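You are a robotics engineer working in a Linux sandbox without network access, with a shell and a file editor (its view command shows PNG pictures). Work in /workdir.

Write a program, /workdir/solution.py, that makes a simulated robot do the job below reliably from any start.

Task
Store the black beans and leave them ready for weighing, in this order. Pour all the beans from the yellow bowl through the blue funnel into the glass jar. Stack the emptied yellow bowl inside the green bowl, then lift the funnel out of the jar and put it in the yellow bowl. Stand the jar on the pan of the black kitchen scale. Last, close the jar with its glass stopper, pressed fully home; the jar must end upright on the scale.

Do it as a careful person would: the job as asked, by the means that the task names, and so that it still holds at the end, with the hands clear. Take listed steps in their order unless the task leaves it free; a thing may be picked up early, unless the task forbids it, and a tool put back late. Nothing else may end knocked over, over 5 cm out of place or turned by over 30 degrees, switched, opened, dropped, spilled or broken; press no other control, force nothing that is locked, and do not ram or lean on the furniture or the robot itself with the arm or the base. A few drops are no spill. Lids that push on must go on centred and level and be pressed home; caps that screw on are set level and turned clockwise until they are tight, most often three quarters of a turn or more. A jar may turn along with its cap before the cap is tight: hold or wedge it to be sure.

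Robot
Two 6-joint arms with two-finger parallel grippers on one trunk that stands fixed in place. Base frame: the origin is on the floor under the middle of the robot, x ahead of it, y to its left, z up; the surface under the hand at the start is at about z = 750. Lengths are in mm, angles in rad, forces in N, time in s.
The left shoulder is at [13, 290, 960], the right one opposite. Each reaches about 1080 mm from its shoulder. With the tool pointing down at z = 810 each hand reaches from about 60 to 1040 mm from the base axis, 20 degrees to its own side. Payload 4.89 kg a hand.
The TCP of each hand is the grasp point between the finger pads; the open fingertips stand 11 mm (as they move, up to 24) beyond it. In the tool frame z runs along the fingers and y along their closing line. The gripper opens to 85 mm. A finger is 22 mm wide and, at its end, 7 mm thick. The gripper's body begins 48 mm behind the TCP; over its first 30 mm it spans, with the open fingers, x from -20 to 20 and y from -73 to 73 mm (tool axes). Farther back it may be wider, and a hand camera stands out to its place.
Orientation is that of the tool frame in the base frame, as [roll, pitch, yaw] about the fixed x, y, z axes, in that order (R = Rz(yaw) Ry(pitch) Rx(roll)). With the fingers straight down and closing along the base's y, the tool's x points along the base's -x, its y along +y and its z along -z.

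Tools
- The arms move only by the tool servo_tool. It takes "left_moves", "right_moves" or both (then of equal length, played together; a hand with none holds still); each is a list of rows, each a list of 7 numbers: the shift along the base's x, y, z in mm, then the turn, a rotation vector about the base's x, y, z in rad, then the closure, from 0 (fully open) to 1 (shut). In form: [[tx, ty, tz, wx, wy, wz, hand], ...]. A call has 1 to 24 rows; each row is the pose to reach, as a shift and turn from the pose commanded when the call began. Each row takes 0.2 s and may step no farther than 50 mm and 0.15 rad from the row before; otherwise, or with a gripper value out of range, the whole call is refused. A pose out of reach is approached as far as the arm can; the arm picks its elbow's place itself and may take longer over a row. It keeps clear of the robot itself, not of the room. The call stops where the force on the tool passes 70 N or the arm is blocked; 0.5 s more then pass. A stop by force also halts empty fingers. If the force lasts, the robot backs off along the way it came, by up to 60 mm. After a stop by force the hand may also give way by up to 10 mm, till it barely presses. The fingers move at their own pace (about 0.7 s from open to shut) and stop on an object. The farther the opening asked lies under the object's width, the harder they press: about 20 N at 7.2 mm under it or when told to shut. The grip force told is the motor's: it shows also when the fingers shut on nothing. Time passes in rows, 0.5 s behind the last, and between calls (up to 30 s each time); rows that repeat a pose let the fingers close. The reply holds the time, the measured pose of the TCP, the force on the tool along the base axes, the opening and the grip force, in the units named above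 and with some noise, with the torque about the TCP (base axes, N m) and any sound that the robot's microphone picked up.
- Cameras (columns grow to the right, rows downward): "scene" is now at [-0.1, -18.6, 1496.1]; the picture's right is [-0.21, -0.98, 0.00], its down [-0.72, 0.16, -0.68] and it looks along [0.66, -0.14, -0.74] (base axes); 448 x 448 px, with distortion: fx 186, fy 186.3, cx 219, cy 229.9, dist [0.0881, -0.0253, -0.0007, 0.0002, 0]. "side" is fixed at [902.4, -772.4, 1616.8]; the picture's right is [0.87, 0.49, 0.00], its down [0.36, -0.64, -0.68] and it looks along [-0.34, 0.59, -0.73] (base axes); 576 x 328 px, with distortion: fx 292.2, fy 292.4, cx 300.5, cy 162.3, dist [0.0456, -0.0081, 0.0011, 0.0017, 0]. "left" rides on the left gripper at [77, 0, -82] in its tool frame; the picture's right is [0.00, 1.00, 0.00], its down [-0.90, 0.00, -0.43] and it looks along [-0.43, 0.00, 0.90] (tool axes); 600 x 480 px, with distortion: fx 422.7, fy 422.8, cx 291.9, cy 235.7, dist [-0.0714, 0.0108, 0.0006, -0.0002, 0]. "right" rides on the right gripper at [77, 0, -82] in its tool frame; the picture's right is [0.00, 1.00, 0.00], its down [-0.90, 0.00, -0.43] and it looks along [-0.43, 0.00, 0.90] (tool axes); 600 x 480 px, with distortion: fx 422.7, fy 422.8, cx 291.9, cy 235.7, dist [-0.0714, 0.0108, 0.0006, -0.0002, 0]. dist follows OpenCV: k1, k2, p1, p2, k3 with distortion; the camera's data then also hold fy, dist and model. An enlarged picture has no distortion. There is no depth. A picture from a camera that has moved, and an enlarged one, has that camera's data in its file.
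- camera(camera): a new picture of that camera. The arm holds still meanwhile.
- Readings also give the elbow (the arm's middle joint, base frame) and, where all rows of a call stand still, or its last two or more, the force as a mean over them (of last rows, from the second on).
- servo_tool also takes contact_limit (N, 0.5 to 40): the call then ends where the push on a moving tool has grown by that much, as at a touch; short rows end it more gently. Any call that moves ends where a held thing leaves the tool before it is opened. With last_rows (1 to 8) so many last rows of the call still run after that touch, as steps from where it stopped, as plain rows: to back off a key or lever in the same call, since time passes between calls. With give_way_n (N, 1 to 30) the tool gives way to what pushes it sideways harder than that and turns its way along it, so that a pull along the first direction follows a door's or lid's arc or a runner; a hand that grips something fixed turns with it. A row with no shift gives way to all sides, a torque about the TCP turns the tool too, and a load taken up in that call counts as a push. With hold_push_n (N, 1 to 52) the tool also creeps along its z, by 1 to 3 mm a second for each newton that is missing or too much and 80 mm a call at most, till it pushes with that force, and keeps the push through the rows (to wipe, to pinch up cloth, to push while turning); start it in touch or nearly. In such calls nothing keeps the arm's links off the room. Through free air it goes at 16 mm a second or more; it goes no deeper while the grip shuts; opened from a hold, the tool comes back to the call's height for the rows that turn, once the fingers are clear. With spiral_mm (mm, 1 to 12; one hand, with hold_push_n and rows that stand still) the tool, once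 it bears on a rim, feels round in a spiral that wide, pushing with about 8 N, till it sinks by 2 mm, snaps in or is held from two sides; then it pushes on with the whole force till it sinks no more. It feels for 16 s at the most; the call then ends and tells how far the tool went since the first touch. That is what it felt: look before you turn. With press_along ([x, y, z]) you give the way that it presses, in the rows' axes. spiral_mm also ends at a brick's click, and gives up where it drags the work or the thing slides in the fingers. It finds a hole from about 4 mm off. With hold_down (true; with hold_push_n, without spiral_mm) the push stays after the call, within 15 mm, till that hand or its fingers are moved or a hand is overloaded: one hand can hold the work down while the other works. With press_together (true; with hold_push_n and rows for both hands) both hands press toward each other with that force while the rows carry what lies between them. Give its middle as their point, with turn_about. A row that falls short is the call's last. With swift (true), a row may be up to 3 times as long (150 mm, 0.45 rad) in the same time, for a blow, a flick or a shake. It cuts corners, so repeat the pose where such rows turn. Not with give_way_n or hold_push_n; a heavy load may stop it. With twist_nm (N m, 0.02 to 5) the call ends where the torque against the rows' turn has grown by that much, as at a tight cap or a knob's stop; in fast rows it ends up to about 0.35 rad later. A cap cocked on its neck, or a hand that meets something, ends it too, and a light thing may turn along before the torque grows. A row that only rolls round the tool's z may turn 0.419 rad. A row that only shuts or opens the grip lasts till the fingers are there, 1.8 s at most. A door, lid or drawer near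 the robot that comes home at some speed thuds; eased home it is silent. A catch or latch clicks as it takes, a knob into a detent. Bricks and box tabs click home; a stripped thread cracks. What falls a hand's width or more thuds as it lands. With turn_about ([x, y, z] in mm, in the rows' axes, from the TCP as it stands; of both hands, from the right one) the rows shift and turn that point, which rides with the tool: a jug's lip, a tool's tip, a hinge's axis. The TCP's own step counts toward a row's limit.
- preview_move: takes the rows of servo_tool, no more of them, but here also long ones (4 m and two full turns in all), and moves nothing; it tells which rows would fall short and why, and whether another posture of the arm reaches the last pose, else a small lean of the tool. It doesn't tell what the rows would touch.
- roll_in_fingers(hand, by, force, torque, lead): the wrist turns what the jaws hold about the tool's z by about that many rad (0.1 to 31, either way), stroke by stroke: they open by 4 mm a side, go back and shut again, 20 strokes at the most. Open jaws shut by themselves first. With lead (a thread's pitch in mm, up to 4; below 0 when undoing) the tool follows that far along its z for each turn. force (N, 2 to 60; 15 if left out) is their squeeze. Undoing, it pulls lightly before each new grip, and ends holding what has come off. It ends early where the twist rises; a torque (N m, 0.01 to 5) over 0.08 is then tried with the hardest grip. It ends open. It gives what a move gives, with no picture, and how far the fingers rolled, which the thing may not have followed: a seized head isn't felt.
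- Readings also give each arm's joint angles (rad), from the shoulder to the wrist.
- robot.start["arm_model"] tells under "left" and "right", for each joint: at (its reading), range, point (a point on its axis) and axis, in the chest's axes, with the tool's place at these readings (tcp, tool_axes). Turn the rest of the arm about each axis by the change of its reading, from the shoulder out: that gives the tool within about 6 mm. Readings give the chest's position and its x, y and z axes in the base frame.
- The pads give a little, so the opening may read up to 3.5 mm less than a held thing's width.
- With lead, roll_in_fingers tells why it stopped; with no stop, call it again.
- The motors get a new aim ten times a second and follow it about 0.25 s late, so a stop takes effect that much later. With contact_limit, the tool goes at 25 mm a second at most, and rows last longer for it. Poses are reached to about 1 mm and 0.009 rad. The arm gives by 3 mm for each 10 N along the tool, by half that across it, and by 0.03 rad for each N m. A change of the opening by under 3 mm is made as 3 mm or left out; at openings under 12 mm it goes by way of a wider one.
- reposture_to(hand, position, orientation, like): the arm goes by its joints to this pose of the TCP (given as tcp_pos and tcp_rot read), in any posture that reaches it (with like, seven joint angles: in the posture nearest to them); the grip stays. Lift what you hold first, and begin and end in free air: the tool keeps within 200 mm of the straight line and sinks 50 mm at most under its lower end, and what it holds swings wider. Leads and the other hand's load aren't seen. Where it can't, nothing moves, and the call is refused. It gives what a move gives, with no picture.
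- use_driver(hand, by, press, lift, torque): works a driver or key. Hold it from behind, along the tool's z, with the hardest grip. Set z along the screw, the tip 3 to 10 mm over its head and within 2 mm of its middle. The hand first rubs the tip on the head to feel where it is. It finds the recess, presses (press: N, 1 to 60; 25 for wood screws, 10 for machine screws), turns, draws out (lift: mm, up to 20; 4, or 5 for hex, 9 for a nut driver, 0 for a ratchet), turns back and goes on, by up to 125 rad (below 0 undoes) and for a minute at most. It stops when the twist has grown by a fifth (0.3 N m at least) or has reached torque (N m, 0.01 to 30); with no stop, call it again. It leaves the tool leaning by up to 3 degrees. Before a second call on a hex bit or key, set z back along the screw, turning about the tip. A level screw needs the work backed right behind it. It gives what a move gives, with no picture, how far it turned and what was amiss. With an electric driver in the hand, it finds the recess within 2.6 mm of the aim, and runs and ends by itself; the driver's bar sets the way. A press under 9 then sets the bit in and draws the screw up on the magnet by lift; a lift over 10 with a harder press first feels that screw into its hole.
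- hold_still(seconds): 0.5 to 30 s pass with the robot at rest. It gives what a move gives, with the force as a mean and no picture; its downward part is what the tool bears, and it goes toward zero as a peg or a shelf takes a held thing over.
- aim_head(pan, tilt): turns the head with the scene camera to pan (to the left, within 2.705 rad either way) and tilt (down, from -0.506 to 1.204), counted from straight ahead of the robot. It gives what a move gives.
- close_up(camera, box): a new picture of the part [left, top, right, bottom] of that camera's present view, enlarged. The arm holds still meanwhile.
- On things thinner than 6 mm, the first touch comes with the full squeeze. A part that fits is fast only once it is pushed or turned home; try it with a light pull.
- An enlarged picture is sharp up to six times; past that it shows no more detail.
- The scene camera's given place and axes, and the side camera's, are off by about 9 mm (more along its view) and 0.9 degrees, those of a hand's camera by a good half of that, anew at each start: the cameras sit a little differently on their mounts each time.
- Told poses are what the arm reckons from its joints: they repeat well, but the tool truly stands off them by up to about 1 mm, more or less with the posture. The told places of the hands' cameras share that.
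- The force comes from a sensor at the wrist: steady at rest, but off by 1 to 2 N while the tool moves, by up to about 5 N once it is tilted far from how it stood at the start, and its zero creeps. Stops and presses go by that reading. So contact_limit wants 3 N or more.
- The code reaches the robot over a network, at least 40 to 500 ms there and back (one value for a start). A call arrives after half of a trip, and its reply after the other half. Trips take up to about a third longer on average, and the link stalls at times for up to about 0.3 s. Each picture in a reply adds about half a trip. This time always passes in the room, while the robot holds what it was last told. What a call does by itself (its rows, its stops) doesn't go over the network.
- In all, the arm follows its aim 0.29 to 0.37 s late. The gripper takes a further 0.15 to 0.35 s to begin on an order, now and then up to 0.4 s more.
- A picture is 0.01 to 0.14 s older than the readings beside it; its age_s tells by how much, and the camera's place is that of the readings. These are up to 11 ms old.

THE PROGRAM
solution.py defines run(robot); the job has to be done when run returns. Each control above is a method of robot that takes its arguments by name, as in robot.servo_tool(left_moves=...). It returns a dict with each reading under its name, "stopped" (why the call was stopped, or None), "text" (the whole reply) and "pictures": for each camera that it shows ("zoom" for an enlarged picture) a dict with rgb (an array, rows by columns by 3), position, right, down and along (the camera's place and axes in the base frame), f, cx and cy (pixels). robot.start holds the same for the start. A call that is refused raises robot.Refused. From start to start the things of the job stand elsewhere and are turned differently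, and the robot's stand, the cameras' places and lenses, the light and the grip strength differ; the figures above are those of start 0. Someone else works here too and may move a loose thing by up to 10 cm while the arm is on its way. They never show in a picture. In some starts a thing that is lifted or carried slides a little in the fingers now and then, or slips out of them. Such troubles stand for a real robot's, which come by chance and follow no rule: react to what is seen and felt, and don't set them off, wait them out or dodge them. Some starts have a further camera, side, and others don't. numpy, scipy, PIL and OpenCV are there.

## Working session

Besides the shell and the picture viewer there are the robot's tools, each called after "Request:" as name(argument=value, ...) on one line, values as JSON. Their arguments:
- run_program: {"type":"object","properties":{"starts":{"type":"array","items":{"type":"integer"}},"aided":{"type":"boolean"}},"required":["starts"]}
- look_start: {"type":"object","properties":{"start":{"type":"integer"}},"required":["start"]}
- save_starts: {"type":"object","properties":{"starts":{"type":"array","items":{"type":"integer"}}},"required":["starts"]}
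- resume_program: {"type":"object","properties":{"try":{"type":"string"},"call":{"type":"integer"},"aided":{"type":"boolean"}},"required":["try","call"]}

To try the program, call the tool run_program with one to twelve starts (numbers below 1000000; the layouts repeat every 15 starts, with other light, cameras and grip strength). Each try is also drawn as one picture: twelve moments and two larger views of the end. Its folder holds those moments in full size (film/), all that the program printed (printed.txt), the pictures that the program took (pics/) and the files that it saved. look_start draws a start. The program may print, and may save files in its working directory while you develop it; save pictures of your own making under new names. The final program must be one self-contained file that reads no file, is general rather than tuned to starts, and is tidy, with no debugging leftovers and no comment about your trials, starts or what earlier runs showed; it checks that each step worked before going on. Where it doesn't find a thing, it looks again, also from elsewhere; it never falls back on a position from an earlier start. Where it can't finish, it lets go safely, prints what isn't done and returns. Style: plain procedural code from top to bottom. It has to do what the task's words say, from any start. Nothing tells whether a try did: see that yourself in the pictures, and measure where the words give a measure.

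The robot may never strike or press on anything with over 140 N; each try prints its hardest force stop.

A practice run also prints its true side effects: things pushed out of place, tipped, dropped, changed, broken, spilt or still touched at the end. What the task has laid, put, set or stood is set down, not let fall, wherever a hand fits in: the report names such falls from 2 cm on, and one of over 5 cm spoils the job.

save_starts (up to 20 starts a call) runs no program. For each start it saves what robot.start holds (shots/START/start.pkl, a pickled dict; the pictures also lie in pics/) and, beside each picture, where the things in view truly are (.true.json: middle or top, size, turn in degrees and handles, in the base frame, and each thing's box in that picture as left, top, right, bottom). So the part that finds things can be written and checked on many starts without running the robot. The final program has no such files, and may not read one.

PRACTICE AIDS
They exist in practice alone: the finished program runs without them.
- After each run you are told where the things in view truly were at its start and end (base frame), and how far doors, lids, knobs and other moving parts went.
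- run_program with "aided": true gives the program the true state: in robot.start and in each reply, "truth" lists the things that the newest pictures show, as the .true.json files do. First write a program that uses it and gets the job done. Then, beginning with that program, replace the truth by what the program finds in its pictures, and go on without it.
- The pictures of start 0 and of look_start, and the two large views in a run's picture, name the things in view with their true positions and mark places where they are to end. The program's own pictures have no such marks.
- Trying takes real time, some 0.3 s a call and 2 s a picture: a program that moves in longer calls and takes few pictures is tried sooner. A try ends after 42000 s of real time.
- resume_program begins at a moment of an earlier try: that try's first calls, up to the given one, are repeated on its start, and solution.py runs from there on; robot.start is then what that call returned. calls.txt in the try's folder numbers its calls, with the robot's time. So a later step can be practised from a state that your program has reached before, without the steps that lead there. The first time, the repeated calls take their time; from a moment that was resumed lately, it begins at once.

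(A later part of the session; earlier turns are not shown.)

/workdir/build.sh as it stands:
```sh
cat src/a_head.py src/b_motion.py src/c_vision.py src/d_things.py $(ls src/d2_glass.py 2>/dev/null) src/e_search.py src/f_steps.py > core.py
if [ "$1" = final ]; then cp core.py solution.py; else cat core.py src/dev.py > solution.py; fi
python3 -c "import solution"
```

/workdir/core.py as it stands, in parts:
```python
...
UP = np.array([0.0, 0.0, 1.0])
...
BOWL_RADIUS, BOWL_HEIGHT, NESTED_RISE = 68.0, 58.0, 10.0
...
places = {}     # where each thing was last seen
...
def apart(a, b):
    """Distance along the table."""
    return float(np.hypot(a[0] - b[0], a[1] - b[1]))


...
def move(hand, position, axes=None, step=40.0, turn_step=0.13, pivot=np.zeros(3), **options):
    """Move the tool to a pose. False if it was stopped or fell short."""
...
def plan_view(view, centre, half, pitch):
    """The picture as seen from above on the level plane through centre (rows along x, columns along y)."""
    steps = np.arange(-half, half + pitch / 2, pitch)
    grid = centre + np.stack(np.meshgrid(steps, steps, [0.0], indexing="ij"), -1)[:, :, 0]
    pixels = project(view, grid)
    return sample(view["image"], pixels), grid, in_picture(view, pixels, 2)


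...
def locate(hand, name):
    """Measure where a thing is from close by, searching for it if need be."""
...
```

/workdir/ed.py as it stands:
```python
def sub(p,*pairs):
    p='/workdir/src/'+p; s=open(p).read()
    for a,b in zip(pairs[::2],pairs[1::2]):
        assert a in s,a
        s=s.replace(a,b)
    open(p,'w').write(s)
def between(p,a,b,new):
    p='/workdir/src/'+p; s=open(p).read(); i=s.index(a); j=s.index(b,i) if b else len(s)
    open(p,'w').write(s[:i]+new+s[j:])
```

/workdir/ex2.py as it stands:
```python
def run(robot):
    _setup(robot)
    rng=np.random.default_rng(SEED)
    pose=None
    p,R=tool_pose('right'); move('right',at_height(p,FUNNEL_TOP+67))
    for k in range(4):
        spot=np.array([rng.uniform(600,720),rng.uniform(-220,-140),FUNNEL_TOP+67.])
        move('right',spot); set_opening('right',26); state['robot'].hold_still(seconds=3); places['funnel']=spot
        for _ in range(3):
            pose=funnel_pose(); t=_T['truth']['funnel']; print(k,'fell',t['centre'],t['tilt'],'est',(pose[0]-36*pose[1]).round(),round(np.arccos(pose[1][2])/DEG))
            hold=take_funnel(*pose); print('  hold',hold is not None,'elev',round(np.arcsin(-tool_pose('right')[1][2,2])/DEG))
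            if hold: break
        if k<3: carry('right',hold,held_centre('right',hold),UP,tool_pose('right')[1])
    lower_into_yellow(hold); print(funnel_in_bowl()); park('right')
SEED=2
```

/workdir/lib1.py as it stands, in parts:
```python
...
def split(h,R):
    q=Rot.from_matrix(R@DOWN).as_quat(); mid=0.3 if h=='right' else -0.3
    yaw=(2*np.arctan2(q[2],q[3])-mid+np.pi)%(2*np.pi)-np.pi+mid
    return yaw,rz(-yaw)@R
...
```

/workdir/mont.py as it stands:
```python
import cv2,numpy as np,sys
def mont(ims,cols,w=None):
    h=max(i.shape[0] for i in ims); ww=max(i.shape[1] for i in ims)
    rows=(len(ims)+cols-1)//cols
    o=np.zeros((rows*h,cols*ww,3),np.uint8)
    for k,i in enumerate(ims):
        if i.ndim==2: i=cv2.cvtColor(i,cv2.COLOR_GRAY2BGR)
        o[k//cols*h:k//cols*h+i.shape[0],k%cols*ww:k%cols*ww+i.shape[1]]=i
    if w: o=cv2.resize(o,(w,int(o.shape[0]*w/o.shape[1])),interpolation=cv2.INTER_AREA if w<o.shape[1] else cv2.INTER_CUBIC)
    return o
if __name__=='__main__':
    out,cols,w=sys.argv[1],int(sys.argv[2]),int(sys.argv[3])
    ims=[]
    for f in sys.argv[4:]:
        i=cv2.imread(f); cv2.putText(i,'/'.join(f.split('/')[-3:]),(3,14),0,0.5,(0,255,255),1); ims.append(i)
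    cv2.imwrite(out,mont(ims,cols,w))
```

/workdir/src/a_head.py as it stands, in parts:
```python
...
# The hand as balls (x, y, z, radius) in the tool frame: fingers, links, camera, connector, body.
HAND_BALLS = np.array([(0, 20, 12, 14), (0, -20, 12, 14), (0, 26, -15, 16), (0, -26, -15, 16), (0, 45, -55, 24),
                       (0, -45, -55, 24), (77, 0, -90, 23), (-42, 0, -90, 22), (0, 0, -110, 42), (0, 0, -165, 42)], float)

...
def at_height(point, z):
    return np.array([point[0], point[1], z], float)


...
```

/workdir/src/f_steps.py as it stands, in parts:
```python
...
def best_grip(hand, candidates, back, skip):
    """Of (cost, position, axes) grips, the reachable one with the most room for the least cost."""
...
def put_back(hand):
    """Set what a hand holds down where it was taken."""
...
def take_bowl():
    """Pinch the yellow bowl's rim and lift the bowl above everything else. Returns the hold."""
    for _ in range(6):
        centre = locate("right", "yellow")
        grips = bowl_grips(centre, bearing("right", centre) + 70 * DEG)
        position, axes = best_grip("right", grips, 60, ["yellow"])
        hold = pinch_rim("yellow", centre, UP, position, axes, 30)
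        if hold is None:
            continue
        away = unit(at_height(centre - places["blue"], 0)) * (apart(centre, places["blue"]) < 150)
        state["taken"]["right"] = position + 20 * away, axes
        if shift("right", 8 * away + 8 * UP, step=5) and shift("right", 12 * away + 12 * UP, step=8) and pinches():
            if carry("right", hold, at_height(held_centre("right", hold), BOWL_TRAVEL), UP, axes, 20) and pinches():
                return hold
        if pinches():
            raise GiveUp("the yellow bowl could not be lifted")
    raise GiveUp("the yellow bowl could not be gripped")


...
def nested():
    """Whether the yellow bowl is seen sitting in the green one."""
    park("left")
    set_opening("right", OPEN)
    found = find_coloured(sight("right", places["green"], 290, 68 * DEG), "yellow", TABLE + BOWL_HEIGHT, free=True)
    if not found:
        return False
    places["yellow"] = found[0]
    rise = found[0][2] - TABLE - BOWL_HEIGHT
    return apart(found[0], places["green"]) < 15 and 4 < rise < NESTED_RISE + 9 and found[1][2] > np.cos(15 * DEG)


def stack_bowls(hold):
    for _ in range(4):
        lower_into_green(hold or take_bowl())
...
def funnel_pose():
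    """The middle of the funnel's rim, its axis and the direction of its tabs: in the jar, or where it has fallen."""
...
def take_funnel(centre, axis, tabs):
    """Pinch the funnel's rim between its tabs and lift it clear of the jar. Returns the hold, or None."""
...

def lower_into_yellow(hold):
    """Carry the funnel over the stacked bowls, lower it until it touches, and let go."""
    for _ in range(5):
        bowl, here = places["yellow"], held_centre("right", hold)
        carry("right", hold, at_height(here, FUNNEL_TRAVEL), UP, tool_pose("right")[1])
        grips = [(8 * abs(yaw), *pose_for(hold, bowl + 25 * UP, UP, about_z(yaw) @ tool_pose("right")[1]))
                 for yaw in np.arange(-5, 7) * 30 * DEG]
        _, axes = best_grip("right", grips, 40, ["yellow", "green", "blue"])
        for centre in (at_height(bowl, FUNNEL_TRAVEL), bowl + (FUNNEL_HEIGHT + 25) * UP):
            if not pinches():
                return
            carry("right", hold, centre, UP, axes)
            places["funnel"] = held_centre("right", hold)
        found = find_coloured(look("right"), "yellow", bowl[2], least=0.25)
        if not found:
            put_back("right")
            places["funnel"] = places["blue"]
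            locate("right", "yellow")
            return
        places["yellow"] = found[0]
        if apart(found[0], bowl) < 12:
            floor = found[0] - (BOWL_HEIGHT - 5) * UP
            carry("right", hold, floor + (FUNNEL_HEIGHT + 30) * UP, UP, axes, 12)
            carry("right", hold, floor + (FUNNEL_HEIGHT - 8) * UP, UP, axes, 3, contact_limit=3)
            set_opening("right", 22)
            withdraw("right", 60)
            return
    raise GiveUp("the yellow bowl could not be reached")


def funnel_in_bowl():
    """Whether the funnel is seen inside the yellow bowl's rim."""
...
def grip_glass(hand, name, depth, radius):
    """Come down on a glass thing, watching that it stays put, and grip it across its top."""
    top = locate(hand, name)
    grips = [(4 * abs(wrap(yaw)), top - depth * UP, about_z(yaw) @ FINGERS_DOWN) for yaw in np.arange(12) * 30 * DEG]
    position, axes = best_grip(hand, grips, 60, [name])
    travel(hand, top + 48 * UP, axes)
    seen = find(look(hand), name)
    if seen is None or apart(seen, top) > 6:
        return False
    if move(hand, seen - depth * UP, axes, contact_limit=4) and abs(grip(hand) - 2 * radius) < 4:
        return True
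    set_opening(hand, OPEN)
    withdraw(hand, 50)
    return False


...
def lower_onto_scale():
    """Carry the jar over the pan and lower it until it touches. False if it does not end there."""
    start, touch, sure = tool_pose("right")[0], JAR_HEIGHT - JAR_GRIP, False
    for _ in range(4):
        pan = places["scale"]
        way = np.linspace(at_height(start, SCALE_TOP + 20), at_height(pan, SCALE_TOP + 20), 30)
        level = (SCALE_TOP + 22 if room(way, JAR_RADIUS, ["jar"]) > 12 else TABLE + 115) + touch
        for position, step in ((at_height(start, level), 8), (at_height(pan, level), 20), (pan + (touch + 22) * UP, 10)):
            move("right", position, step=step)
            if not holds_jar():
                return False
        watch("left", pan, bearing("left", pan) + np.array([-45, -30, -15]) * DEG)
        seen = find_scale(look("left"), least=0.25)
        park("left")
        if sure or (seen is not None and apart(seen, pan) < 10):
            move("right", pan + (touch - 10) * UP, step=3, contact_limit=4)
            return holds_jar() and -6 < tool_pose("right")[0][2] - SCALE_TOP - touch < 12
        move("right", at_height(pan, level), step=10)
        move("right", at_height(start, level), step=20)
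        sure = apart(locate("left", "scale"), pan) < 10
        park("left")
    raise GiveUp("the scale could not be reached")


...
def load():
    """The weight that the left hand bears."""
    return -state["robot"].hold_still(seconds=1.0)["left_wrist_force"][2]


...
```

Request:
run_program(starts=[11,0,6,10,13,7], aided=true)

```text
start 11: the program ran to its end; ended at 586 s after 367 calls; force stops 0; side effects: none; picture: runs/025_start11/film.png
truly, at the start (base frame, mm): bowl middle [648.0, 22.0, 779.0], turned 90.0 degrees; glass jar middle [773.0, 11.0, 806.0], turned 85.0 degrees; green bowl top [555.0, -298.0, 755.0], turned 24.0 degrees; funnel middle [773.0, 7.0, 856.0], turned 90.0 degrees; yellow bowl top [648.0, 22.0, 755.0], turned 90.0 degrees; kitchen scale pan top [470.0, -11.0, 768.0], turned -180.0 degrees; bowl middle [555.0, -298.0, 779.0], turned 24.0 degrees
truly, at the end (base frame, mm): bowl middle [552.0, -296.0, 793.0], turned 78.0 degrees; glass jar middle [468.0, -12.0, 824.0], turned 86.0 degrees; green bowl top [555.0, -298.0, 755.0], turned 23.0 degrees; funnel middle [553.0, -304.0, 805.0], turned 86.0 degrees; yellow bowl top [550.0, -295.0, 769.0], turned 78.0 degrees; kitchen scale pan top [470.0, -11.0, 768.0], turned -180.0 degrees; bowl middle [555.0, -298.0, 779.0], turned 23.0 degrees
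truly, parts that move: kitchen scale tare button slides from 0 (shut) to 2 (open) mm: -0 at the start, -0 to -0 on the way, -0 at the end
94 FUNNEL NOT STAYING
299 PUT BACK right lower_into_green<g:green<stack_bowls<stack_bowls
407 PUT BACK right lower_into_yellow<g:yellow<move_funnel
real 604 pics 115

start 0: the program ran to its end; ended at 637 s after 354 calls; force stops 0; side effects: none; picture: runs/025_start0/film.png
truly, at the start (base frame, mm): bowl middle [671.0, -11.0, 779.0], turned 91.0 degrees; glass jar middle [723.0, -169.0, 806.0], turned 85.0 degrees; green bowl top [787.0, -492.0, 755.0], turned 125.0 degrees; funnel middle [723.0, -173.0, 856.0], turned 90.0 degrees; yellow bowl top [671.0, -11.0, 755.0], turned 91.0 degrees; kitchen scale pan top [420.0, -191.0, 768.0], turned -180.0 degrees
truly, at the end (base frame, mm): bowl middle [785.0, -490.0, 793.0], turned 72.0 degrees; glass jar middle [420.0, -190.0, 824.0], turned 86.0 degrees; green bowl top [787.0, -492.0, 755.0], turned 125.0 degrees; funnel middle [786.0, -496.0, 804.0], turned 87.0 degrees; yellow bowl top [784.0, -488.0, 769.0], turned 72.0 degrees; kitchen scale pan top [420.0, -191.0, 768.0], turned -180.0 degrees; glass stopper middle [420.0, -190.0, 888.0], turned 90.0 degrees
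truly, parts that move: kitchen scale tare button slides from 0 (shut) to 2 (open) mm: -0 at the start, -0 to -0 on the way, -0 at the end
104 FUNNEL NOT STAYING
345 PUT BACK right lower_into_green<g:green<stack_bowls<stack_bowls
468 PUT BACK right lower_into_yellow<g:yellow<move_funnel
real 603 pics 112

start 6: the program ran to its end; ended at 667 s after 371 calls; force stops 0; side effects: none; picture: runs/025_start6/film.png
truly, at the start (base frame, mm): bowl middle [695.0, 0.0, 779.0], turned 2.0 degrees; glass jar middle [723.0, -207.0, 806.0], turned 85.0 degrees; green bowl top [897.0, -431.0, 755.0], turned 32.0 degrees; funnel middle [723.0, -211.0, 856.0], turned 90.0 degrees; yellow bowl top [695.0, 0.0, 755.0], turned 2.0 degrees; kitchen scale pan top [420.0, -229.0, 768.0], turned -180.0 degrees
truly, at the end (base frame, mm): bowl middle [896.0, -431.0, 789.0], turned 10.0 degrees; glass jar middle [420.0, -228.0, 824.0], turned 87.0 degrees; green bowl top [897.0, -431.0, 755.0], turned 33.0 degrees; funnel middle [895.0, -432.0, 801.0], turned 92.0 degrees; yellow bowl top [895.0, -432.0, 765.0], turned 10.0 degrees; kitchen scale pan top [420.0, -229.0, 768.0], turned -180.0 degrees; glass stopper middle [420.0, -228.0, 888.0], turned 90.0 degrees; kitchen scale middle [420.0, -211.0, 759.0], turned -180.0 degrees
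truly, parts that move: kitchen scale tare button slides from 0 (shut) to 2 (open) mm: -0 at the start, -0 to -0 on the way, -0 at the end
102 FUNNEL NOT STAYING
338 PUT BACK right lower_into_green<g:green<stack_bowls<stack_bowls
360 MOVED v82 yellow bowl [697.0, 7.0, 755.0] -> [774.0, 47.0, 755.0] tilt None rim_seen<pinch_rim<take_bowl<stack_bowls<stack_bowls
477 PUT BACK right lower_into_yellow<g:yellow<move_funnel
real 651 pics 117

start 10: the program ran to its end; ended at 629 s after 382 calls; force stops 0; side effects: none; picture: runs/025_start10/film.png
truly, at the start (base frame, mm): bowl middle [598.0, -38.0, 779.0], turned 90.0 degrees; glass jar middle [723.0, -49.0, 806.0], turned 85.0 degrees; green bowl top [705.0, -395.0, 755.0], turned 87.0 degrees; funnel middle [723.0, -53.0, 856.0], turned 90.0 degrees; yellow bowl top [598.0, -38.0, 755.0], turned 90.0 degrees; kitchen scale pan top [420.0, -71.0, 768.0], turned -180.0 degrees
truly, at the end (base frame, mm): bowl middle [704.0, -395.0, 789.0], turned 132.0 degrees; glass jar middle [416.0, -71.0, 824.0], turned 91.0 degrees; green bowl top [705.0, -395.0, 755.0], turned 87.0 degrees; funnel middle [701.0, -397.0, 801.0], turned 94.0 degrees; yellow bowl top [704.0, -394.0, 765.0], turned 132.0 degrees; kitchen scale pan top [420.0, -71.0, 768.0], turned -180.0 degrees; glass stopper middle [416.0, -71.0, 888.0], turned 90.0 degrees
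truly, parts that move: kitchen scale tare button slides from 0 (shut) to 2 (open) mm: -0 at the start, -0 to -0 on the way, -0 at the end
96 FUNNEL NOT STAYING
302 PUT BACK right lower_into_green<g:green<stack_bowls<stack_bowls
343 MOVED v84 yellow bowl [561.0, -23.0, 755.0] -> [590.0, 7.0, 755.0] tilt None sight<locate:yellow<take_bowl<stack_bowls<stack_bowls
440 PUT BACK right lower_into_yellow<g:yellow<move_funnel
real 650 pics 118

start 13: the program ran to its end; ended at 644 s after 390 calls; force stops 0; side effects: none; picture: runs/025_start13/film.png
truly, at the start (base frame, mm): bowl middle [670.0, 70.0, 779.0], turned 92.0 degrees; glass jar middle [773.0, -183.0, 806.0], turned 85.0 degrees; green bowl top [600.0, -452.0, 755.0], turned -87.0 degrees; funnel middle [773.0, -187.0, 856.0], turned 90.0 degrees; yellow bowl top [670.0, 70.0, 755.0], turned 92.0 degrees; kitchen scale pan top [470.0, -205.0, 768.0], turned -180.0 degrees
truly, at the end (base frame, mm): bowl middle [600.0, -453.0, 788.0], turned 46.0 degrees; glass jar middle [470.0, -206.0, 824.0], turned 86.0 degrees; green bowl top [600.0, -453.0, 755.0], turned -89.0 degrees; funnel middle [599.0, -457.0, 800.0], turned 93.0 degrees; yellow bowl top [600.0, -453.0, 764.0], turned 46.0 degrees; kitchen scale pan top [470.0, -205.0, 768.0], turned -180.0 degrees; glass stopper middle [470.0, -206.0, 888.0], turned 90.0 degrees; bowl middle [600.0, -453.0, 779.0], turned -89.0 degrees
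truly, parts that move: kitchen scale tare button slides from 0 (shut) to 2 (open) mm: -0 at the start, -0 to -0 on the way, -0 at the end
100 FUNNEL NOT STAYING
309 PUT BACK right lower_into_green<g:green<stack_bowls<stack_bowls
424 PUT BACK right lower_into_yellow<g:yellow<move_funnel
real 623 pics 121

start 7: the program ran to its end; ended at 745 s after 379 calls; force stops 0; side effects: none; picture: runs/025_start7/film.png
truly, at the start (base frame, mm): bowl middle [715.0, 49.0, 779.0], turned 115.0 degrees; glass jar middle [723.0, -163.0, 806.0], turned 85.0 degrees; green bowl top [663.0, -446.0, 755.0], turned -14.0 degrees; funnel middle [723.0, -167.0, 856.0], turned 90.0 degrees; yellow bowl top [715.0, 49.0, 755.0], turned 115.0 degrees; kitchen scale pan top [420.0, -185.0, 768.0], turned -180.0 degrees; kitchen scale middle [420.0, -167.0, 759.0], turned -180.0 degrees
truly, at the end (base frame, mm): bowl middle [660.0, -446.0, 790.0], turned 121.0 degrees; glass jar middle [420.0, -185.0, 824.0], turned 82.0 degrees; green bowl top [663.0, -446.0, 755.0], turned -14.0 degrees; funnel middle [663.0, -450.0, 802.0], turned 92.0 degrees; yellow bowl top [658.0, -446.0, 766.0], turned 121.0 degrees; kitchen scale pan top [420.0, -185.0, 768.0], turned -180.0 degrees; glass stopper middle [420.0, -185.0, 888.0], turned 90.0 degrees
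truly, parts that move: kitchen scale tare button slides from 0 (shut) to 2 (open) mm: -0 at the start, -0 to -0 on the way, -0 at the end
113 FUNNEL NOT STAYING
380 PUT BACK right lower_into_green<g:green<stack_bowls<stack_bowls
517 PUT BACK right lower_into_yellow<g:yellow<move_funnel
real 709 pics 119
```

```bash
cd /workdir && sed -n '/CORRUPT lower_into_green/,/spill view/p' runs/025_start10/log.txt | cut -c1-200; python3 dv.py 25 4 1280 10/79 80 81 82 83 84 85 86
```

```text
269 CORRUPT lower_into_green green [30.7, -35.6, 0.0]
279 held v77 yellow [10.2, -61.1, 30.5] [-24.2, -19.9, -48.0] tilt 1.8 err ([-1.1, -1.8, -0.2], 1) w 3.0
299 servo stopped in row 10 (right hand): TOUCH  [] [544.3, -92.2, 817.2] [-0.1, -0.7, 1.3] w 3.0 move<put_back<lower_into_green<g:green<stack_bowls<stack_bowls
302 PUT BACK right lower_into_green<g:green<stack_bowls<stack_bowls
318 PUT v78 yellow bowl [561.0, -23.0, 755.0] tilt None
320 locate v79 right green [703.8, -393.9, 808.0] err [-1.2, 1.1]
321 nested v80 -> False
325 locate v82 right yellow [560.1, -22.1, 808.0] err [-0.9, 0.9]
343 MOVED v84 yellow bowl [561.0, -23.0, 755.0] -> [590.0, 7.0, 755.0] tilt None sight<locate:yellow<take_bowl<stack_bowls<stack_bowls
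344 locate v85 right yellow [588.1, 7.2, 808.0] err [-1.9, 0.2]
356 grip right 5.3
372 INHAND v88 yellow bowl [39.6, -44.6, 63.4] tilt None
372 held v89 yellow [9.5, -61.5, 23.2] [-33.8, -18.8, -42.3] tilt 3.8 err ([-0.9, -0.8, 0.0], 3) w 5.3
392 PUT v92 yellow bowl [702.0, -394.0, 765.0] tilt None
392 nested v92 -> True
400 spill view v93
```

View /workdir/v/a.png

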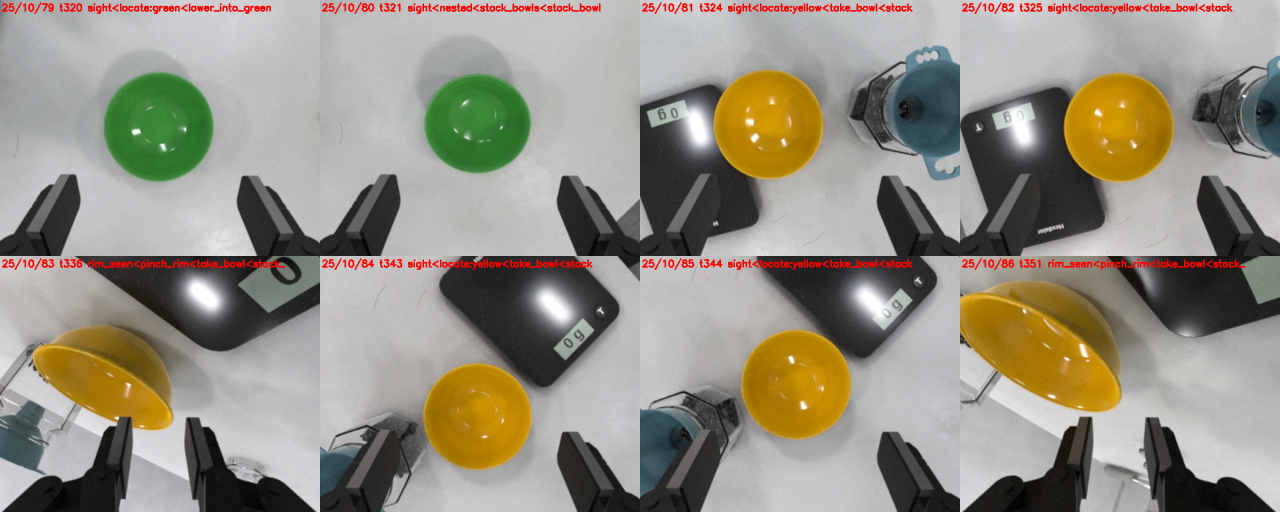

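```bash
cd /workdir && sh build.sh && python3 mkex.py 15 12 54 ex2.py
```

```text
resume call ['149', '241.5', 's', 'camera']
```

Request:
resume_program(try="015_start12", call=149, aided=true)

```text
start 12: the program crashed; ended at 264 s after 15 calls; force stops 0; side effects: funnel tipped; funnel was dropped, not set down; picture: runs/026_start12/film.png
truly, at the start (base frame, mm): bowl middle [581.0, -169.0, 779.0], turned 90.0 degrees; glass jar middle [691.0, -26.0, 806.0], turned 85.0 degrees; green bowl top [795.0, -314.0, 755.0], turned 109.0 degrees; funnel middle [691.0, -30.0, 856.0], turned 90.0 degrees; yellow bowl top [581.0, -169.0, 755.0], turned 90.0 degrees; kitchen scale pan top [388.0, -48.0, 768.0], turned -180.0 degrees
truly, at the end (base frame, mm): bowl middle [796.0, -314.0, 788.0], turned 87.0 degrees; glass jar middle [690.0, -26.0, 806.0], turned 85.0 degrees; green bowl top [796.0, -314.0, 755.0], turned 109.0 degrees; funnel middle [757.0, -199.0, 807.0], turned 43.0 degrees; yellow bowl top [796.0, -314.0, 764.0], turned 87.0 degrees; kitchen scale pan top [388.0, -48.0, 768.0], turned -180.0 degrees; bowl middle [796.0, -314.0, 779.0], turned 109.0 degrees; kitchen scale middle [388.0, -30.0, 759.0], turned -180.0 degrees
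247 servo   ['heard: thud'] [631.7, -195.3, 958.6] [-0.2, -0.4, 0.6] w 26.0 set_opening
0 fell [757.0, -199.0, 807.0] 138 est [ 762. -197.  803.] 136
Traceback (most recent call last):
  File "solution.py", line 1361, in run
    hold=take_funnel(*pose); print('  hold',hold is not None,'elev',round(np.arcsin(-tool_pose('right')[1][2,2])/DEG))
  File "solution.py", line 1035, in take_funnel
    hold = pinch_rim("blue", centre, axis, *best_grip("right", grips, 60, skip), 26)
                                            ~~~~~~~~~^^^^^^^^^^^^^^^^^^^^^^^^^^
  File "solution.py", line 764, in best_grip
    raise GiveUp("the hand has no room for its grip")
<run_path>.GiveUp: the hand has no room for its grip
```

```bash
cd /workdir && sed -i 's/^SEED=2/SEED=1/' ex2.py && python3 mkex.py 15 12 54 ex2.py
```

```text
resume call ['149', '241.5', 's', 'camera']
```

Request:
resume_program(try="015_start12", call=149, aided=true)

```text
start 12: the program ran to its end; ended at 446 s after 101 calls; force stops 0; side effects: funnel tipped; picture: runs/027_start12/film.png
truly, at the start (base frame, mm): bowl middle [581.0, -169.0, 779.0], turned 90.0 degrees; glass jar middle [691.0, -26.0, 806.0], turned 85.0 degrees; green bowl top [795.0, -314.0, 755.0], turned 109.0 degrees; funnel middle [691.0, -30.0, 856.0], turned 90.0 degrees; yellow bowl top [581.0, -169.0, 755.0], turned 90.0 degrees; kitchen scale pan top [388.0, -48.0, 768.0], turned -180.0 degrees
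truly, at the end (base frame, mm): bowl middle [795.0, -314.0, 789.0], turned 87.0 degrees; glass jar middle [690.0, -26.0, 806.0], turned 85.0 degrees; green bowl top [795.0, -313.0, 755.0], turned 109.0 degrees; funnel middle [539.0, -193.0, 776.0], turned -50.0 degrees; yellow bowl top [796.0, -315.0, 765.0], turned 87.0 degrees; kitchen scale pan top [388.0, -48.0, 768.0], turned -180.0 degrees
truly, parts that move: kitchen scale tare button slides from 0 (shut) to 2 (open) mm: -0 at the start, -0 to -0 on the way, -0 at the end
247 servo   ['heard: thud'] [661.9, -143.6, 958.5] [0.3, -0.4, 0.5] w 26.0 set_opening
0 fell [709.0, -172.0, 777.0] 61 est [ 711. -170.  776.] 62
  hold True elev 70
286 servo   ['heard: thud'] [617.6, -144.2, 959.0] [0.3, -2.1, -1.3] w 25.6 set_opening
296 MOVED v5 funnel [709.0, -172.0, 777.0] -> [633.0, -219.0, 777.0] tilt 61 sight<locate:funnel<funnel_pose
1 fell [633.0, -219.0, 777.0] 61 est [ 634. -216.  778.] 61
  hold True elev 72
326 servo   ['heard: thud'] [636.9, -185.7, 959.0] [0.2, 0.6, 0.9] w 25.6 set_opening
335 MOVED v9 funnel [633.0, -219.0, 777.0] -> [563.0, -269.0, 777.0] tilt 61 sight<locate:funnel<funnel_pose
2 fell [563.0, -269.0, 777.0] 61 est [ 567. -267.  772.] 64
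364 SHORT right [523.7, -272.2, 974.9] [521.1, -273.9, 969.3] shift<take_funnel
  hold True elev 66
370 servo   ['heard: thud'] [699.1, -186.6, 958.6] [-0.5, 1.0, 0.3] w 25.6 set_opening
379 MOVED v13 funnel [563.0, -269.0, 777.0] -> [529.0, -199.0, 777.0] tilt 61 sight<locate:funnel<funnel_pose
3 fell [529.0, -199.0, 777.0] 61 est [ 532. -202.  779.] 62
  hold True elev 70
414 MOVED v17 funnel [529.0, -199.0, 777.0] -> [778.0, -336.0, 862.0] tilt 16 lower_into_yellow
433 PUT BACK right lower_into_yellow
440 MOVED v18 funnel [778.0, -336.0, 862.0] -> [539.0, -193.0, 776.0] tilt 61 sight<locate:yellow<lower_into_yellow
False
```

```bash
cd /workdir && python3 - <<'EOF'
from ed import *
sub('f_steps.py','''def lower_into_yellow(hold):
    """Carry the funnel over the stacked bowls, lower it until it touches, and let go."""
''','''def lower_into_yellow(hold, sure):
    """Carry the funnel over the stacked bowls, lower it until it touches, and let go.

    The funnel may hide the bowls; unless their place is sure from a second look, it is then put back.
    """
''',
'''        if not found:
            put_back("right")
            places["funnel"] = places["blue"]
            locate("right", "yellow")
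            return
        places["yellow"] = found[0]
        if apart(found[0], bowl) < 12:
            floor = found[0] - (BOWL_HEIGHT - 5) * UP
''','''        if not found and not sure:
            put_back("right")
            places["funnel"] = places["blue"]
            return
        places["yellow"] = found[0] if found else bowl
        if apart(places["yellow"], bowl) < 12:
            floor = places["yellow"] - (BOWL_HEIGHT - 5) * UP
''',
'''    for _ in range(6):
        hold = take_funnel(*funnel_pose())
        if hold:
            lower_into_yellow(hold)
        if funnel_in_bowl():
            return
''','''    for attempt in range(6):
        hold = take_funnel(*funnel_pose())
        if hold:
            lower_into_yellow(hold, attempt > 0)
        if funnel_in_bowl():
            return
        locate("right", "yellow")
''')
s=open('ex2.py').read().replace('lower_into_yellow(hold)','lower_into_yellow(hold,True)')
open('ex2.py','w').write(s)
EOF
sh build.sh; python3 mkex.py 15 12 54 ex2.py; python3 dv.py 27 2 900 12/17:y 16:b
```

```text
resume call ['149', '241.5', 's', 'camera']
```

View /workdir/v/a.png

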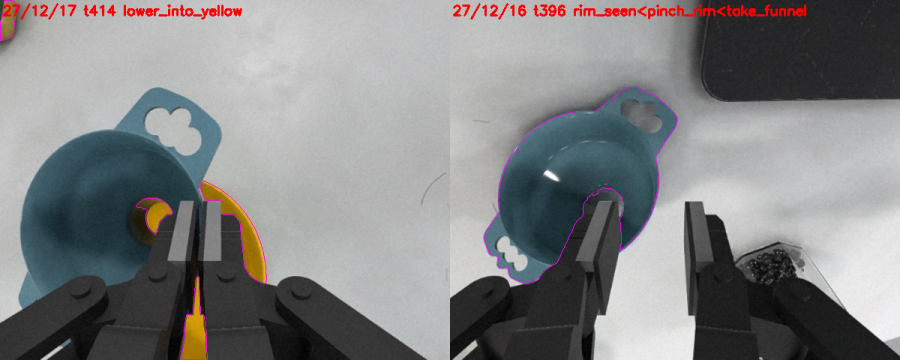

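Request:
resume_program(try="015_start12", call=149, aided=true)

```text
start 12: the program ran to its end; ended at 521 s after 142 calls; force stops 0; side effects: funnel was dropped, not set down; picture: runs/028_start12/film.png
truly, at the start (base frame, mm): bowl middle [581.0, -169.0, 779.0], turned 90.0 degrees; glass jar middle [691.0, -26.0, 806.0], turned 85.0 degrees; green bowl top [795.0, -314.0, 755.0], turned 109.0 degrees; funnel middle [691.0, -30.0, 856.0], turned 90.0 degrees; yellow bowl top [581.0, -169.0, 755.0], turned 90.0 degrees; kitchen scale pan top [388.0, -48.0, 768.0], turned -180.0 degrees
truly, at the end (base frame, mm): bowl middle [796.0, -314.0, 789.0], turned 87.0 degrees; glass jar middle [690.0, -26.0, 806.0], turned 85.0 degrees; green bowl top [795.0, -313.0, 755.0], turned 109.0 degrees; funnel middle [793.0, -299.0, 800.0], turned -75.0 degrees; yellow bowl top [796.0, -315.0, 765.0], turned 87.0 degrees; kitchen scale pan top [388.0, -48.0, 768.0], turned -180.0 degrees
truly, parts that move: kitchen scale tare button slides from 0 (shut) to 2 (open) mm: -0 at the start, -0 to -0 on the way, -0 at the end
247 servo   ['heard: thud'] [661.9, -143.6, 958.5] [0.3, -0.4, 0.5] w 26.0 set_opening
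0 fell [709.0, -172.0, 777.0] 61 est [ 711. -170.  776.] 62
280 servo stopped in row 16 (right hand): the held thing left the tool  ['heard: thud'] [721.1, -215.9, 948.1] [0.4, -0.2, 0.6] w 0.0 move<shift<take_
  hold False elev 70
285 MOVED v5 funnel [709.0, -172.0, 777.0] -> [708.0, -192.0, 777.0] tilt 61 sight<locate:funnel<funnel_pose
0 fell [708.0, -192.0, 777.0] 61 est [ 711. -190.  778.] 62
  hold True elev 72
316 servo   ['heard: thud'] [617.5, -144.4, 959.0] [1.0, -0.8, -0.6] w 26.0 set_opening
325 MOVED v9 funnel [708.0, -192.0, 777.0] -> [463.0, -303.0, 784.0] tilt 58 sight<locate:funnel<funnel_pose
1 fell [463.0, -303.0, 784.0] 58 est [ 463. -306.  776.] 57
  hold True elev 77
374 servo   ['heard: thud'] [636.7, -185.9, 958.8] [0.7, 0.9, 0.1] w 26.4 set_opening
383 MOVED v15 funnel [463.0, -303.0, 784.0] -> [617.0, -171.0, 777.0] tilt 61 sight<locate:funnel<funnel_pose
2 fell [617.0, -171.0, 777.0] 61 est [ 615. -175.  776.] 61
  hold False elev 69
430 MOVED v21 funnel [617.0, -171.0, 777.0] -> [612.0, -170.0, 777.0] tilt 61 sight<locate:funnel<funnel_pose
2 fell [612.0, -170.0, 777.0] 61 est [ 610. -173.  777.] 62
  hold True elev 71
459 servo   ['heard: thud'] [698.5, -187.3, 958.5] [-1.2, 2.0, 0.5] w 26.0 set_opening
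468 MOVED v24 funnel [612.0, -170.0, 777.0] -> [735.0, -164.0, 777.0] tilt 61 sight<locate:funnel<funnel_pose
3 fell [735.0, -164.0, 777.0] 61 est [ 738. -168.  773.] 63
481 SHORT right [766.3, -134.1, 1000.0] [759.1, -138.3, 999.1] travel<pinch_rim<take_funnel
  hold True elev 59
502 MOVED v28 funnel [735.0, -164.0, 777.0] -> [793.0, -302.0, 881.0] tilt 3 lower_into_yellow
517 MOVED v29 funnel [793.0, -302.0, 881.0] -> [793.0, -299.0, 800.0] tilt 2 sight<funnel_in_bowl
True
```

```bash
cd /workdir && tail -12 runs/028_start12/log.txt | cut -c1-220; echo; tail -8 runs/020_start12/log.txt | cut -c1-220; ls runs/020_start12 | grep -v pkl; grep -h "carry<lower_into_yellow" runs/017_*/log.txt | cut -c1-120
```

```text
435 funnel_pose v22 [610.1, -172.9, 777.0] [-24.4, 44.2, 27.1] [31.5, 36.4, -31.1] [612.0, -170.0, 777.0] 61
448 grip right 10.4
459 servo   ['heard: thud'] [698.5, -187.3, 958.5] [-1.2, 2.0, 0.5] w 26.0 set_opening
468 MOVED v24 funnel [612.0, -170.0, 777.0] -> [735.0, -164.0, 777.0] tilt 61 sight<locate:funnel<funnel_pose
471 locate v25 right funnel [751.6, -157.8, 785.0] err [16.6, 6.2]
475 funnel_pose v26 [738.1, -167.6, 773.0] [42.6, 28.4, 25.7] [-11.7, 46.3, -31.7] [735.0, -164.0, 777.0] 61
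481 SHORT right [766.3, -134.1, 1000.0] [759.1, -138.3, 999.1] travel<pinch_rim<take_funnel
491 grip right 8.0
502 MOVED v28 funnel [735.0, -164.0, 777.0] -> [793.0, -302.0, 881.0] tilt 3 lower_into_yellow
507 servo stopped in row 13 (right hand): TOUCH  [] [755.3, -300.6, 835.9] [-0.4, 0.7, 1.1] w 7.2 move<carry<lower_into_yellow
517 MOVED v29 funnel [793.0, -302.0, 881.0] -> [793.0, -299.0, 800.0] tilt 2 sight<funnel_in_bowl
517 funnel_in_bowl v29 -> True

469 servo stopped in row 1 (right hand): TOUCH  [] [665.8, -338.4, 857.0] [0.7, 0.1, 0.9] w 26.0 move<pinch_rim<take_funnel
476 locate v28 right fallen [647.2, -338.0, 785.0] err [-1.8, 14.0]
480 funnel_pose v29 [647.1, -353.0, 772.7] [-2.9, 49.4, 28.8] [49.3, 16.8, -23.8] [649.0, -352.0, 776.0] 61
495 grip right 8.0
506 MOVED v32 funnel [650.0, -353.0, 777.0] -> [801.0, -317.0, 878.0] tilt 8 lower_into_yellow
511 servo stopped in row 13 (right hand): TOUCH  [] [817.8, -353.2, 837.1] [0.0, -0.2, 0.2] w 8.0 move<carry<lower_into_yellow
523 MOVED v33 funnel [801.0, -317.0, 878.0] -> [797.0, -322.0, 800.0] tilt 0 sight<funnel_in_bowl
523 funnel_in_bowl v33 -> True
calls.txt
film
film.png
log.txt
pics
printed.txt
solution.py
341 servo stopped in row 12 (right hand): TOUCH  [] [513.3, -298.0, 846.0] [0.5, 0.1, -0.2] w 4.8 move<carry<lower_into_
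247 servo stopped in row 12 (right hand): TOUCH  [] [750.8, -311.1, 845.4] [-0.4, -0.4, -0.4] w 5.2 move<carry<lower_int
231 servo stopped in row 12 (right hand): TOUCH  [] [557.1, -452.8, 846.0] [-0.6, -0.1, 0.6] w 5.2 move<carry<lower_into
250 servo stopped in row 12 (right hand): TOUCH  [] [535.2, -445.1, 847.3] [1.4, -0.7, 0.7] w 5.3 move<carry<lower_into_
240 servo stopped in row 12 (right hand): TOUCH  [] [744.9, -489.6, 848.7] [0.0, -0.4, 1.0] w 5.2 move<carry<lower_into_
229 servo stopped in row 13 (right hand): TOUCH  [] [594.1, -164.2, 843.1] [-0.5, 0.3, 0.5] w 5.3 move<carry<lower_into_
316 servo stopped in row 12 (right hand): TOUCH  [] [518.5, -350.8, 845.8] [-0.8, -0.5, -0.2] w 5.2 move<carry<lower_int
242 servo stopped in row 12 (right hand): TOUCH  [] [553.0, -357.5, 843.5] [0.4, -0.2, 0.3] w 5.2 move<carry<lower_into_
246 servo stopped in row 12 (right hand): TOUCH  [] [717.9, -187.2, 847.1] [0.3, -0.5, 0.8] w 5.2 move<carry<lower_into_
266 servo stopped in row 10 (right hand): TOUCH  [] [565.5, -496.1, 846.0] [-0.5, 0.4, -0.7] w 4.7 move<carry<lower_into
257 servo stopped in row 12 (right hand): TOUCH  [] [855.0, -432.2, 842.6] [-0.7, 0.4, 1.2] w 5.2 move<carry<lower_into_
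246 servo stopped in row 12 (right hand): TOUCH  [] [618.9, -444.3, 847.5] [-0.5, 0.0, 1.1] w 5.1 move<carry<lower_into_
```

```bash
cd /workdir && sh build.sh final && python3 - <<'EOF'
import ast,re
s=open('solution.py').read(); t=ast.parse(s)
names=[]
for n in t.body:
    if isinstance(n,(ast.FunctionDef,ast.ClassDef)): names.append(n.name)
    if isinstance(n,ast.Assign):
        for x in ast.walk(n.targets[0]):
            if isinstance(x,ast.Name): names.append(x.id)
for n in names:
    if len(re.findall(r'\b'+n+r'\b',s))<2: print('unused',n)
for f in t.body:
    if isinstance(f,ast.FunctionDef):
        used={x.id for x in ast.walk(f) if isinstance(x,ast.Name) and isinstance(x.ctx,ast.Load)}
        for a in f.args.args:
            if a.arg not in used: print('unused arg',f.name,a.arg)
        for x in ast.walk(f):
            if isinstance(x,ast.Name) and isinstance(x.ctx,ast.Store) and x.id not in used and x.id!='_': print('unused var',f.name,x.id)
        # defaults never overridden
        if f.args.defaults:
            calls=[c for c in ast.walk(t) if isinstance(c,ast.Call) and getattr(c.func,'id',None)==f.name]
            nd=len(f.args.defaults); A=[a.arg for a in f.args.args]
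            for i,a in enumerate(A[-nd:],len(A)-nd):
                if not any(len(c.args)>i or any(k.arg==a or k.arg is None for k in c.keywords) or any(isinstance(z,ast.Starred) for z in c.args) for c in calls): print('default never overridden',f.name,a)
L=s.split('\n')
for i,l in enumerate(L):
    if len(l)>120: print('long',i+1,len(l))
    if re.match(r'(def|class|# -----)',l) and not L[i-2].startswith('# ---') and not (L[i-1]==''==L[i-2] and L[i-3]!=''): print('blank',i+1,l)
print(len(L))
EOF
python3 -m pyflakes solution.py 2>&1 | head -3; sed -n '/^def pour_target/,/^def nested/p' solution.py
```

```text
unused run
unused var grip_glass position
long 46 122
long 1139 121
1272
python3.13: No module named pyflakes
def pour_target(direction, tilt, back=0.0):
    """Centre, axis and tool axes for the bowl, tilted with its lip in the funnel's mouth."""
    frame = about_z(direction) @ about_y(tilt)
    height = np.interp(tilt / DEG, [0, 15, 30, 45, 55, 68, 80, 90, 112], [73, 58, 40, 23, 13, 3.5, -2.5, -6, -7])
    lip = places["blue"] - (LIP_SETBACK + back) * heading(direction) + (height + 1 + back) * UP
    return lip - frame[:, 0] * BOWL_RADIUS, frame[:, 2], frame @ BOWL_GRIP_AXES


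def pour_direction(hold):
    for last, offset in itertools.product((114, 102), (104, 98, 110, 92, 116, 86)):
        direction = bearing("right", places["blue"]) + offset * DEG
        tilts = np.array([0, 30, 60, 90, last]) * DEG
        if can_reach("right", *(pose_for(hold, *pour_target(direction, tilt)) for tilt in tilts)):
            return direction
    raise GiveUp("the funnel is out of reach for pouring")


def funnel_stays(view):
    normals = tangent_planes(view, "blue", colour_patches(view, "blue"))
    return confirmed(view, normals, FUNNEL_OUTLINE, places["blue"], slack=2.0) > 0.27


def beans_seen(view, centre):
    """Whether dark spots show inside the yellow bowl; the finger on its rim is not counted."""
    spots = 0
    for contour in colour_patches(view, "yellow")[:1]:
        inside = cv2.drawContours(np.zeros(view["image"].shape[:2], np.uint8), [contour], -1, 1, cv2.FILLED)
        dark = cv2.GaussianBlur(view["image"][..., 0], (0, 0), 0.8) < 0.33
        spots = np.sum(dark & (cv2.erode(inside, np.ones((7, 7), np.uint8)) > 0))
    return spots * (np.linalg.norm(centre - view["position"]) / view["lens"][0, 0]) ** 2 > 10


def tilt_bowl(hold, direction):
    """Tilt the bowl over the funnel and back. Returns the hold and whether the bowl is empty.

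    The bowl is rocked about its own axis meanwhile, so that the beans trickle and do not come in heaps.
    """
    for index, tilt in enumerate(POUR_TILTS):
        centre, axis, axes = pour_target(direction, tilt)
        if tilt > 95 * DEG and not can_reach("right", pose_for(hold, centre, axis, axes)):
            break
        rock = 0 if index < 2 else 6 * DEG * (-1) ** index
        carry("right", hold, centre, axis, turn(axis * rock) @ axes, 15, 0.075 if rock else 0.04)
        if index < 2 or index % 3 == 1:
            view = look("left")
            hold = bowl_hold(hold, view)
            if hold is None:
                return None, False
            if tilt < 65 * DEG and not funnel_stays(view):
                break
    for back in np.array([80, 50]) * DEG:
        carry("right", hold, *pour_target(direction, min(back, tilt), 8), 20, 0.1)
    empty = tilt > 95 * DEG and not beans_seen(look("left"), held_centre("right", hold))
    for back in np.array([25, 0]) * DEG:
        carry("right", hold, *pour_target(direction, back, 8), 25, 0.1)
    return hold if pinches() else None, empty


def pour_beans():
    """Pour the beans through the funnel. Returns the hold on the emptied bowl, if it is still held."""
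    hold = None
    for _ in range(6):
        if hold is None:
            park("left")
            locate("right", "blue")
            hold = take_bowl()
        direction = pour_direction(hold)
        carry("right", hold, *pour_target(direction, 0))
        watch("left", places["blue"], direction + np.array([135, 147, 160]) * DEG)
        view = look("left")
        hold = bowl_hold(hold, view)
        if hold is None:
            continue
        if not funnel_stays(view):
            shift("right", [0, -240, 0], step=25)
            locate("left", "blue")
            park("left")
            continue
        hold, empty = tilt_bowl(hold, direction)
        if empty:
            park("left")
            return hold
        if hold and angle_between(hold[1], BOWL_GRIP_AXES[2]) > 5 * DEG:      # it has slid: take it anew
            park("left")
            put_back("right")
            hold = None
    raise GiveUp("the bowl could not be emptied")


def lower_into_green(hold):
    """Carry the yellow bowl over the green one, lower it until the finger nears the rim, and let go."""
    for _ in range(5):
        green = places["green"]
        carry("right", hold, at_height(held_centre("right", hold), BOWL_TRAVEL), UP, tool_pose("right")[1])
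        _, axes = best_grip("right", bowl_grips(green + 20 * UP, bearing("right", green) + 70 * DEG), 60,
                            ["yellow", "green"])
        carry("right", hold, at_height(green, BOWL_TRAVEL), UP, axes)
        watch("left", green + 40 * UP, bearing("left", green) + np.array([-25, -10, 5]) * DEG)
        for rise in (90, 55):
            view = look("left")
            hold, seen = bowl_hold(hold, view), find(view, "green")
            if hold is None:
                return
            if seen is None or apart(seen, green) > 8:
                break
            carry("right", hold, seen + rise * UP, UP, axes, 15)
        else:
            places["green"] = seen
            lean = axes @ BOWL_GRIP_AXES.T @ about_x(5 * DEG)[:, 2]
            carry("right", hold, seen + 20 * UP, lean, axes, 8, contact_limit=4)
            set_opening("right", 16)
            withdraw("right", 60)
            return
        park("left")
        if seen is None:
            put_back("right")
            locate("right", "green")
            return
        places["green"] = seen
    raise GiveUp("the green bowl could not be reached")


def nested():
```

```bash
cd /workdir && python3 - <<'EOF'
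from ed import *
sub('f_steps.py','''    position, axes = best_grip(hand, grips, 60, [name])
''','''    _, axes = best_grip(hand, grips, 60, [name])
''','''        for position, step in ((at_height(start, level), 8), (at_height(pan, level), 20), (pan + (touch + 22) * UP, 10)):
            move("right", position, step=step)
''','''        for point, step in ((at_height(start, level), 8), (at_height(pan, level), 20), (pan + (touch + 22) * UP, 10)):
            move("right", point, step=step)
''')
sub('a_head.py','''HAND_BALLS = np.array([(0, 20, 12, 14), (0, -20, 12, 14), (0, 26, -15, 16), (0, -26, -15, 16), (0, 45, -55, 24),
                       (0, -45, -55, 24), (77, 0, -90, 23), (-42, 0, -90, 22), (0, 0, -110, 42), (0, 0, -165, 42)], float)''',
'''HAND_BALLS = np.array([(0, 20, 12, 14), (0, -20, 12, 14), (0, 26, -15, 16), (0, -26, -15, 16), (0, 45, -55, 24),
                       (0, -45, -55, 24), (77, 0, -90, 23), (-42, 0, -90, 22), (0, 0, -110, 42), (0, 0, -165, 42)])''')
EOF
sh build.sh; cat > t23.py <<'EOF'
from dv import *
ims=[]
for r in ('015_*','017_*','021_*','022_*','023_*','024_*','025_*'):
  for dn in sorted(glob.glob('runs/'+r)):
    last=None
    for f in sorted(glob.glob(dn+'/v*.pkl'))[::-1]:
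        if 'funnel_in_bowl' in pickle.load(open(f,'rb'))['tag']: last=load(f); break
    if last is None: continue
    v=last['view']; p=plan_view(v,last['places']['yellow']-10*UP,72,1.15)[0]
    im=np.clip(p[...,::-1]**0.7*230,0,255).astype(np.uint8).copy(); cv2.putText(im,dn[6:8]+'/'+dn[14:],(0,10),0,0.35,(0,0,255),1); ims.append(im)
while len(ims)%10: ims.append(ims[0]*0)
cv2.imwrite('v/a.png',np.vstack([np.hstack(ims[i:i+10]) for i in range(0,len(ims),10)]))
EOF
python3 t23.py
```

```text
(no output)
```

View /workdir/v/a.png

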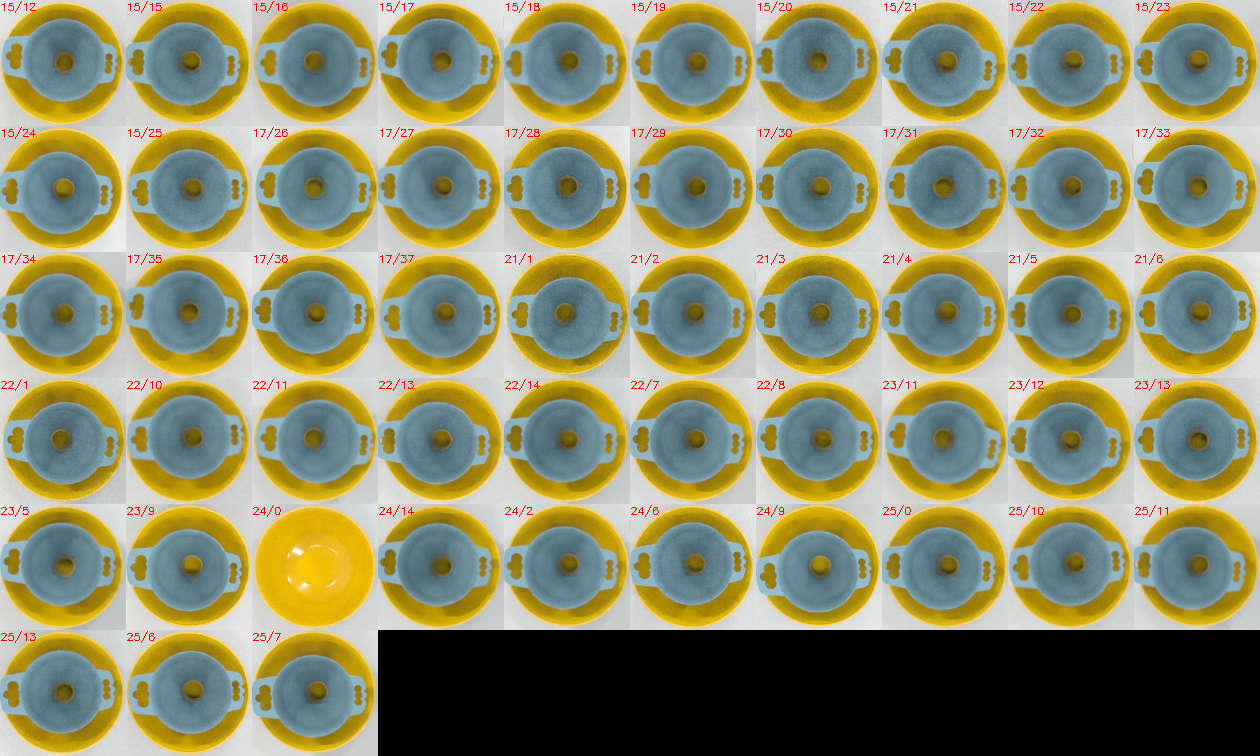

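```bash
cd /workdir && sh build.sh final && tail -25 solution.py && grep -nE "truth|pickle|open\(|OFFSET\b" solution.py
```

```text
# ---------------------------------------------------------------- the job

def run(robot):
    state.update(robot=robot, reply=robot.start, closure={"left": 0.0, "right": 0.0}, taken={}, heard=[],
                 mount={"left": np.zeros(6), "right": np.zeros(6)})
    places.clear()
    heights.update(yellow=TABLE + BOWL_HEIGHT, green=TABLE + BOWL_HEIGHT, blue=FUNNEL_TOP)
    to_do = ["pour the beans", "stack the bowls", "put the funnel in the bowl", "stand the jar on the scale",
             "close the jar"]
    try:
        survey()
        hold = pour_beans()
        to_do.pop(0)
        stack_bowls(hold)
        for step in (move_funnel, move_jar, close_jar):
            to_do.pop(0)
            step()
    except (GiveUp, robot.Refused) as trouble:
        print(f"Not done: {', '.join(to_do)} ({trouble}).")
    for hand in ("left", "right"):
        if state["closure"][hand] == 1 and holds(hand, 1.5, OPEN):
            put_back(hand)
        park(hand)
27:SCALE_SIZE, SCALE_TOP, PAN_OFFSET = (220.0, 170.0), TABLE + 18, 18.0
495:    return middle - PAN_OFFSET * heading(angle) if score > least else None
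```

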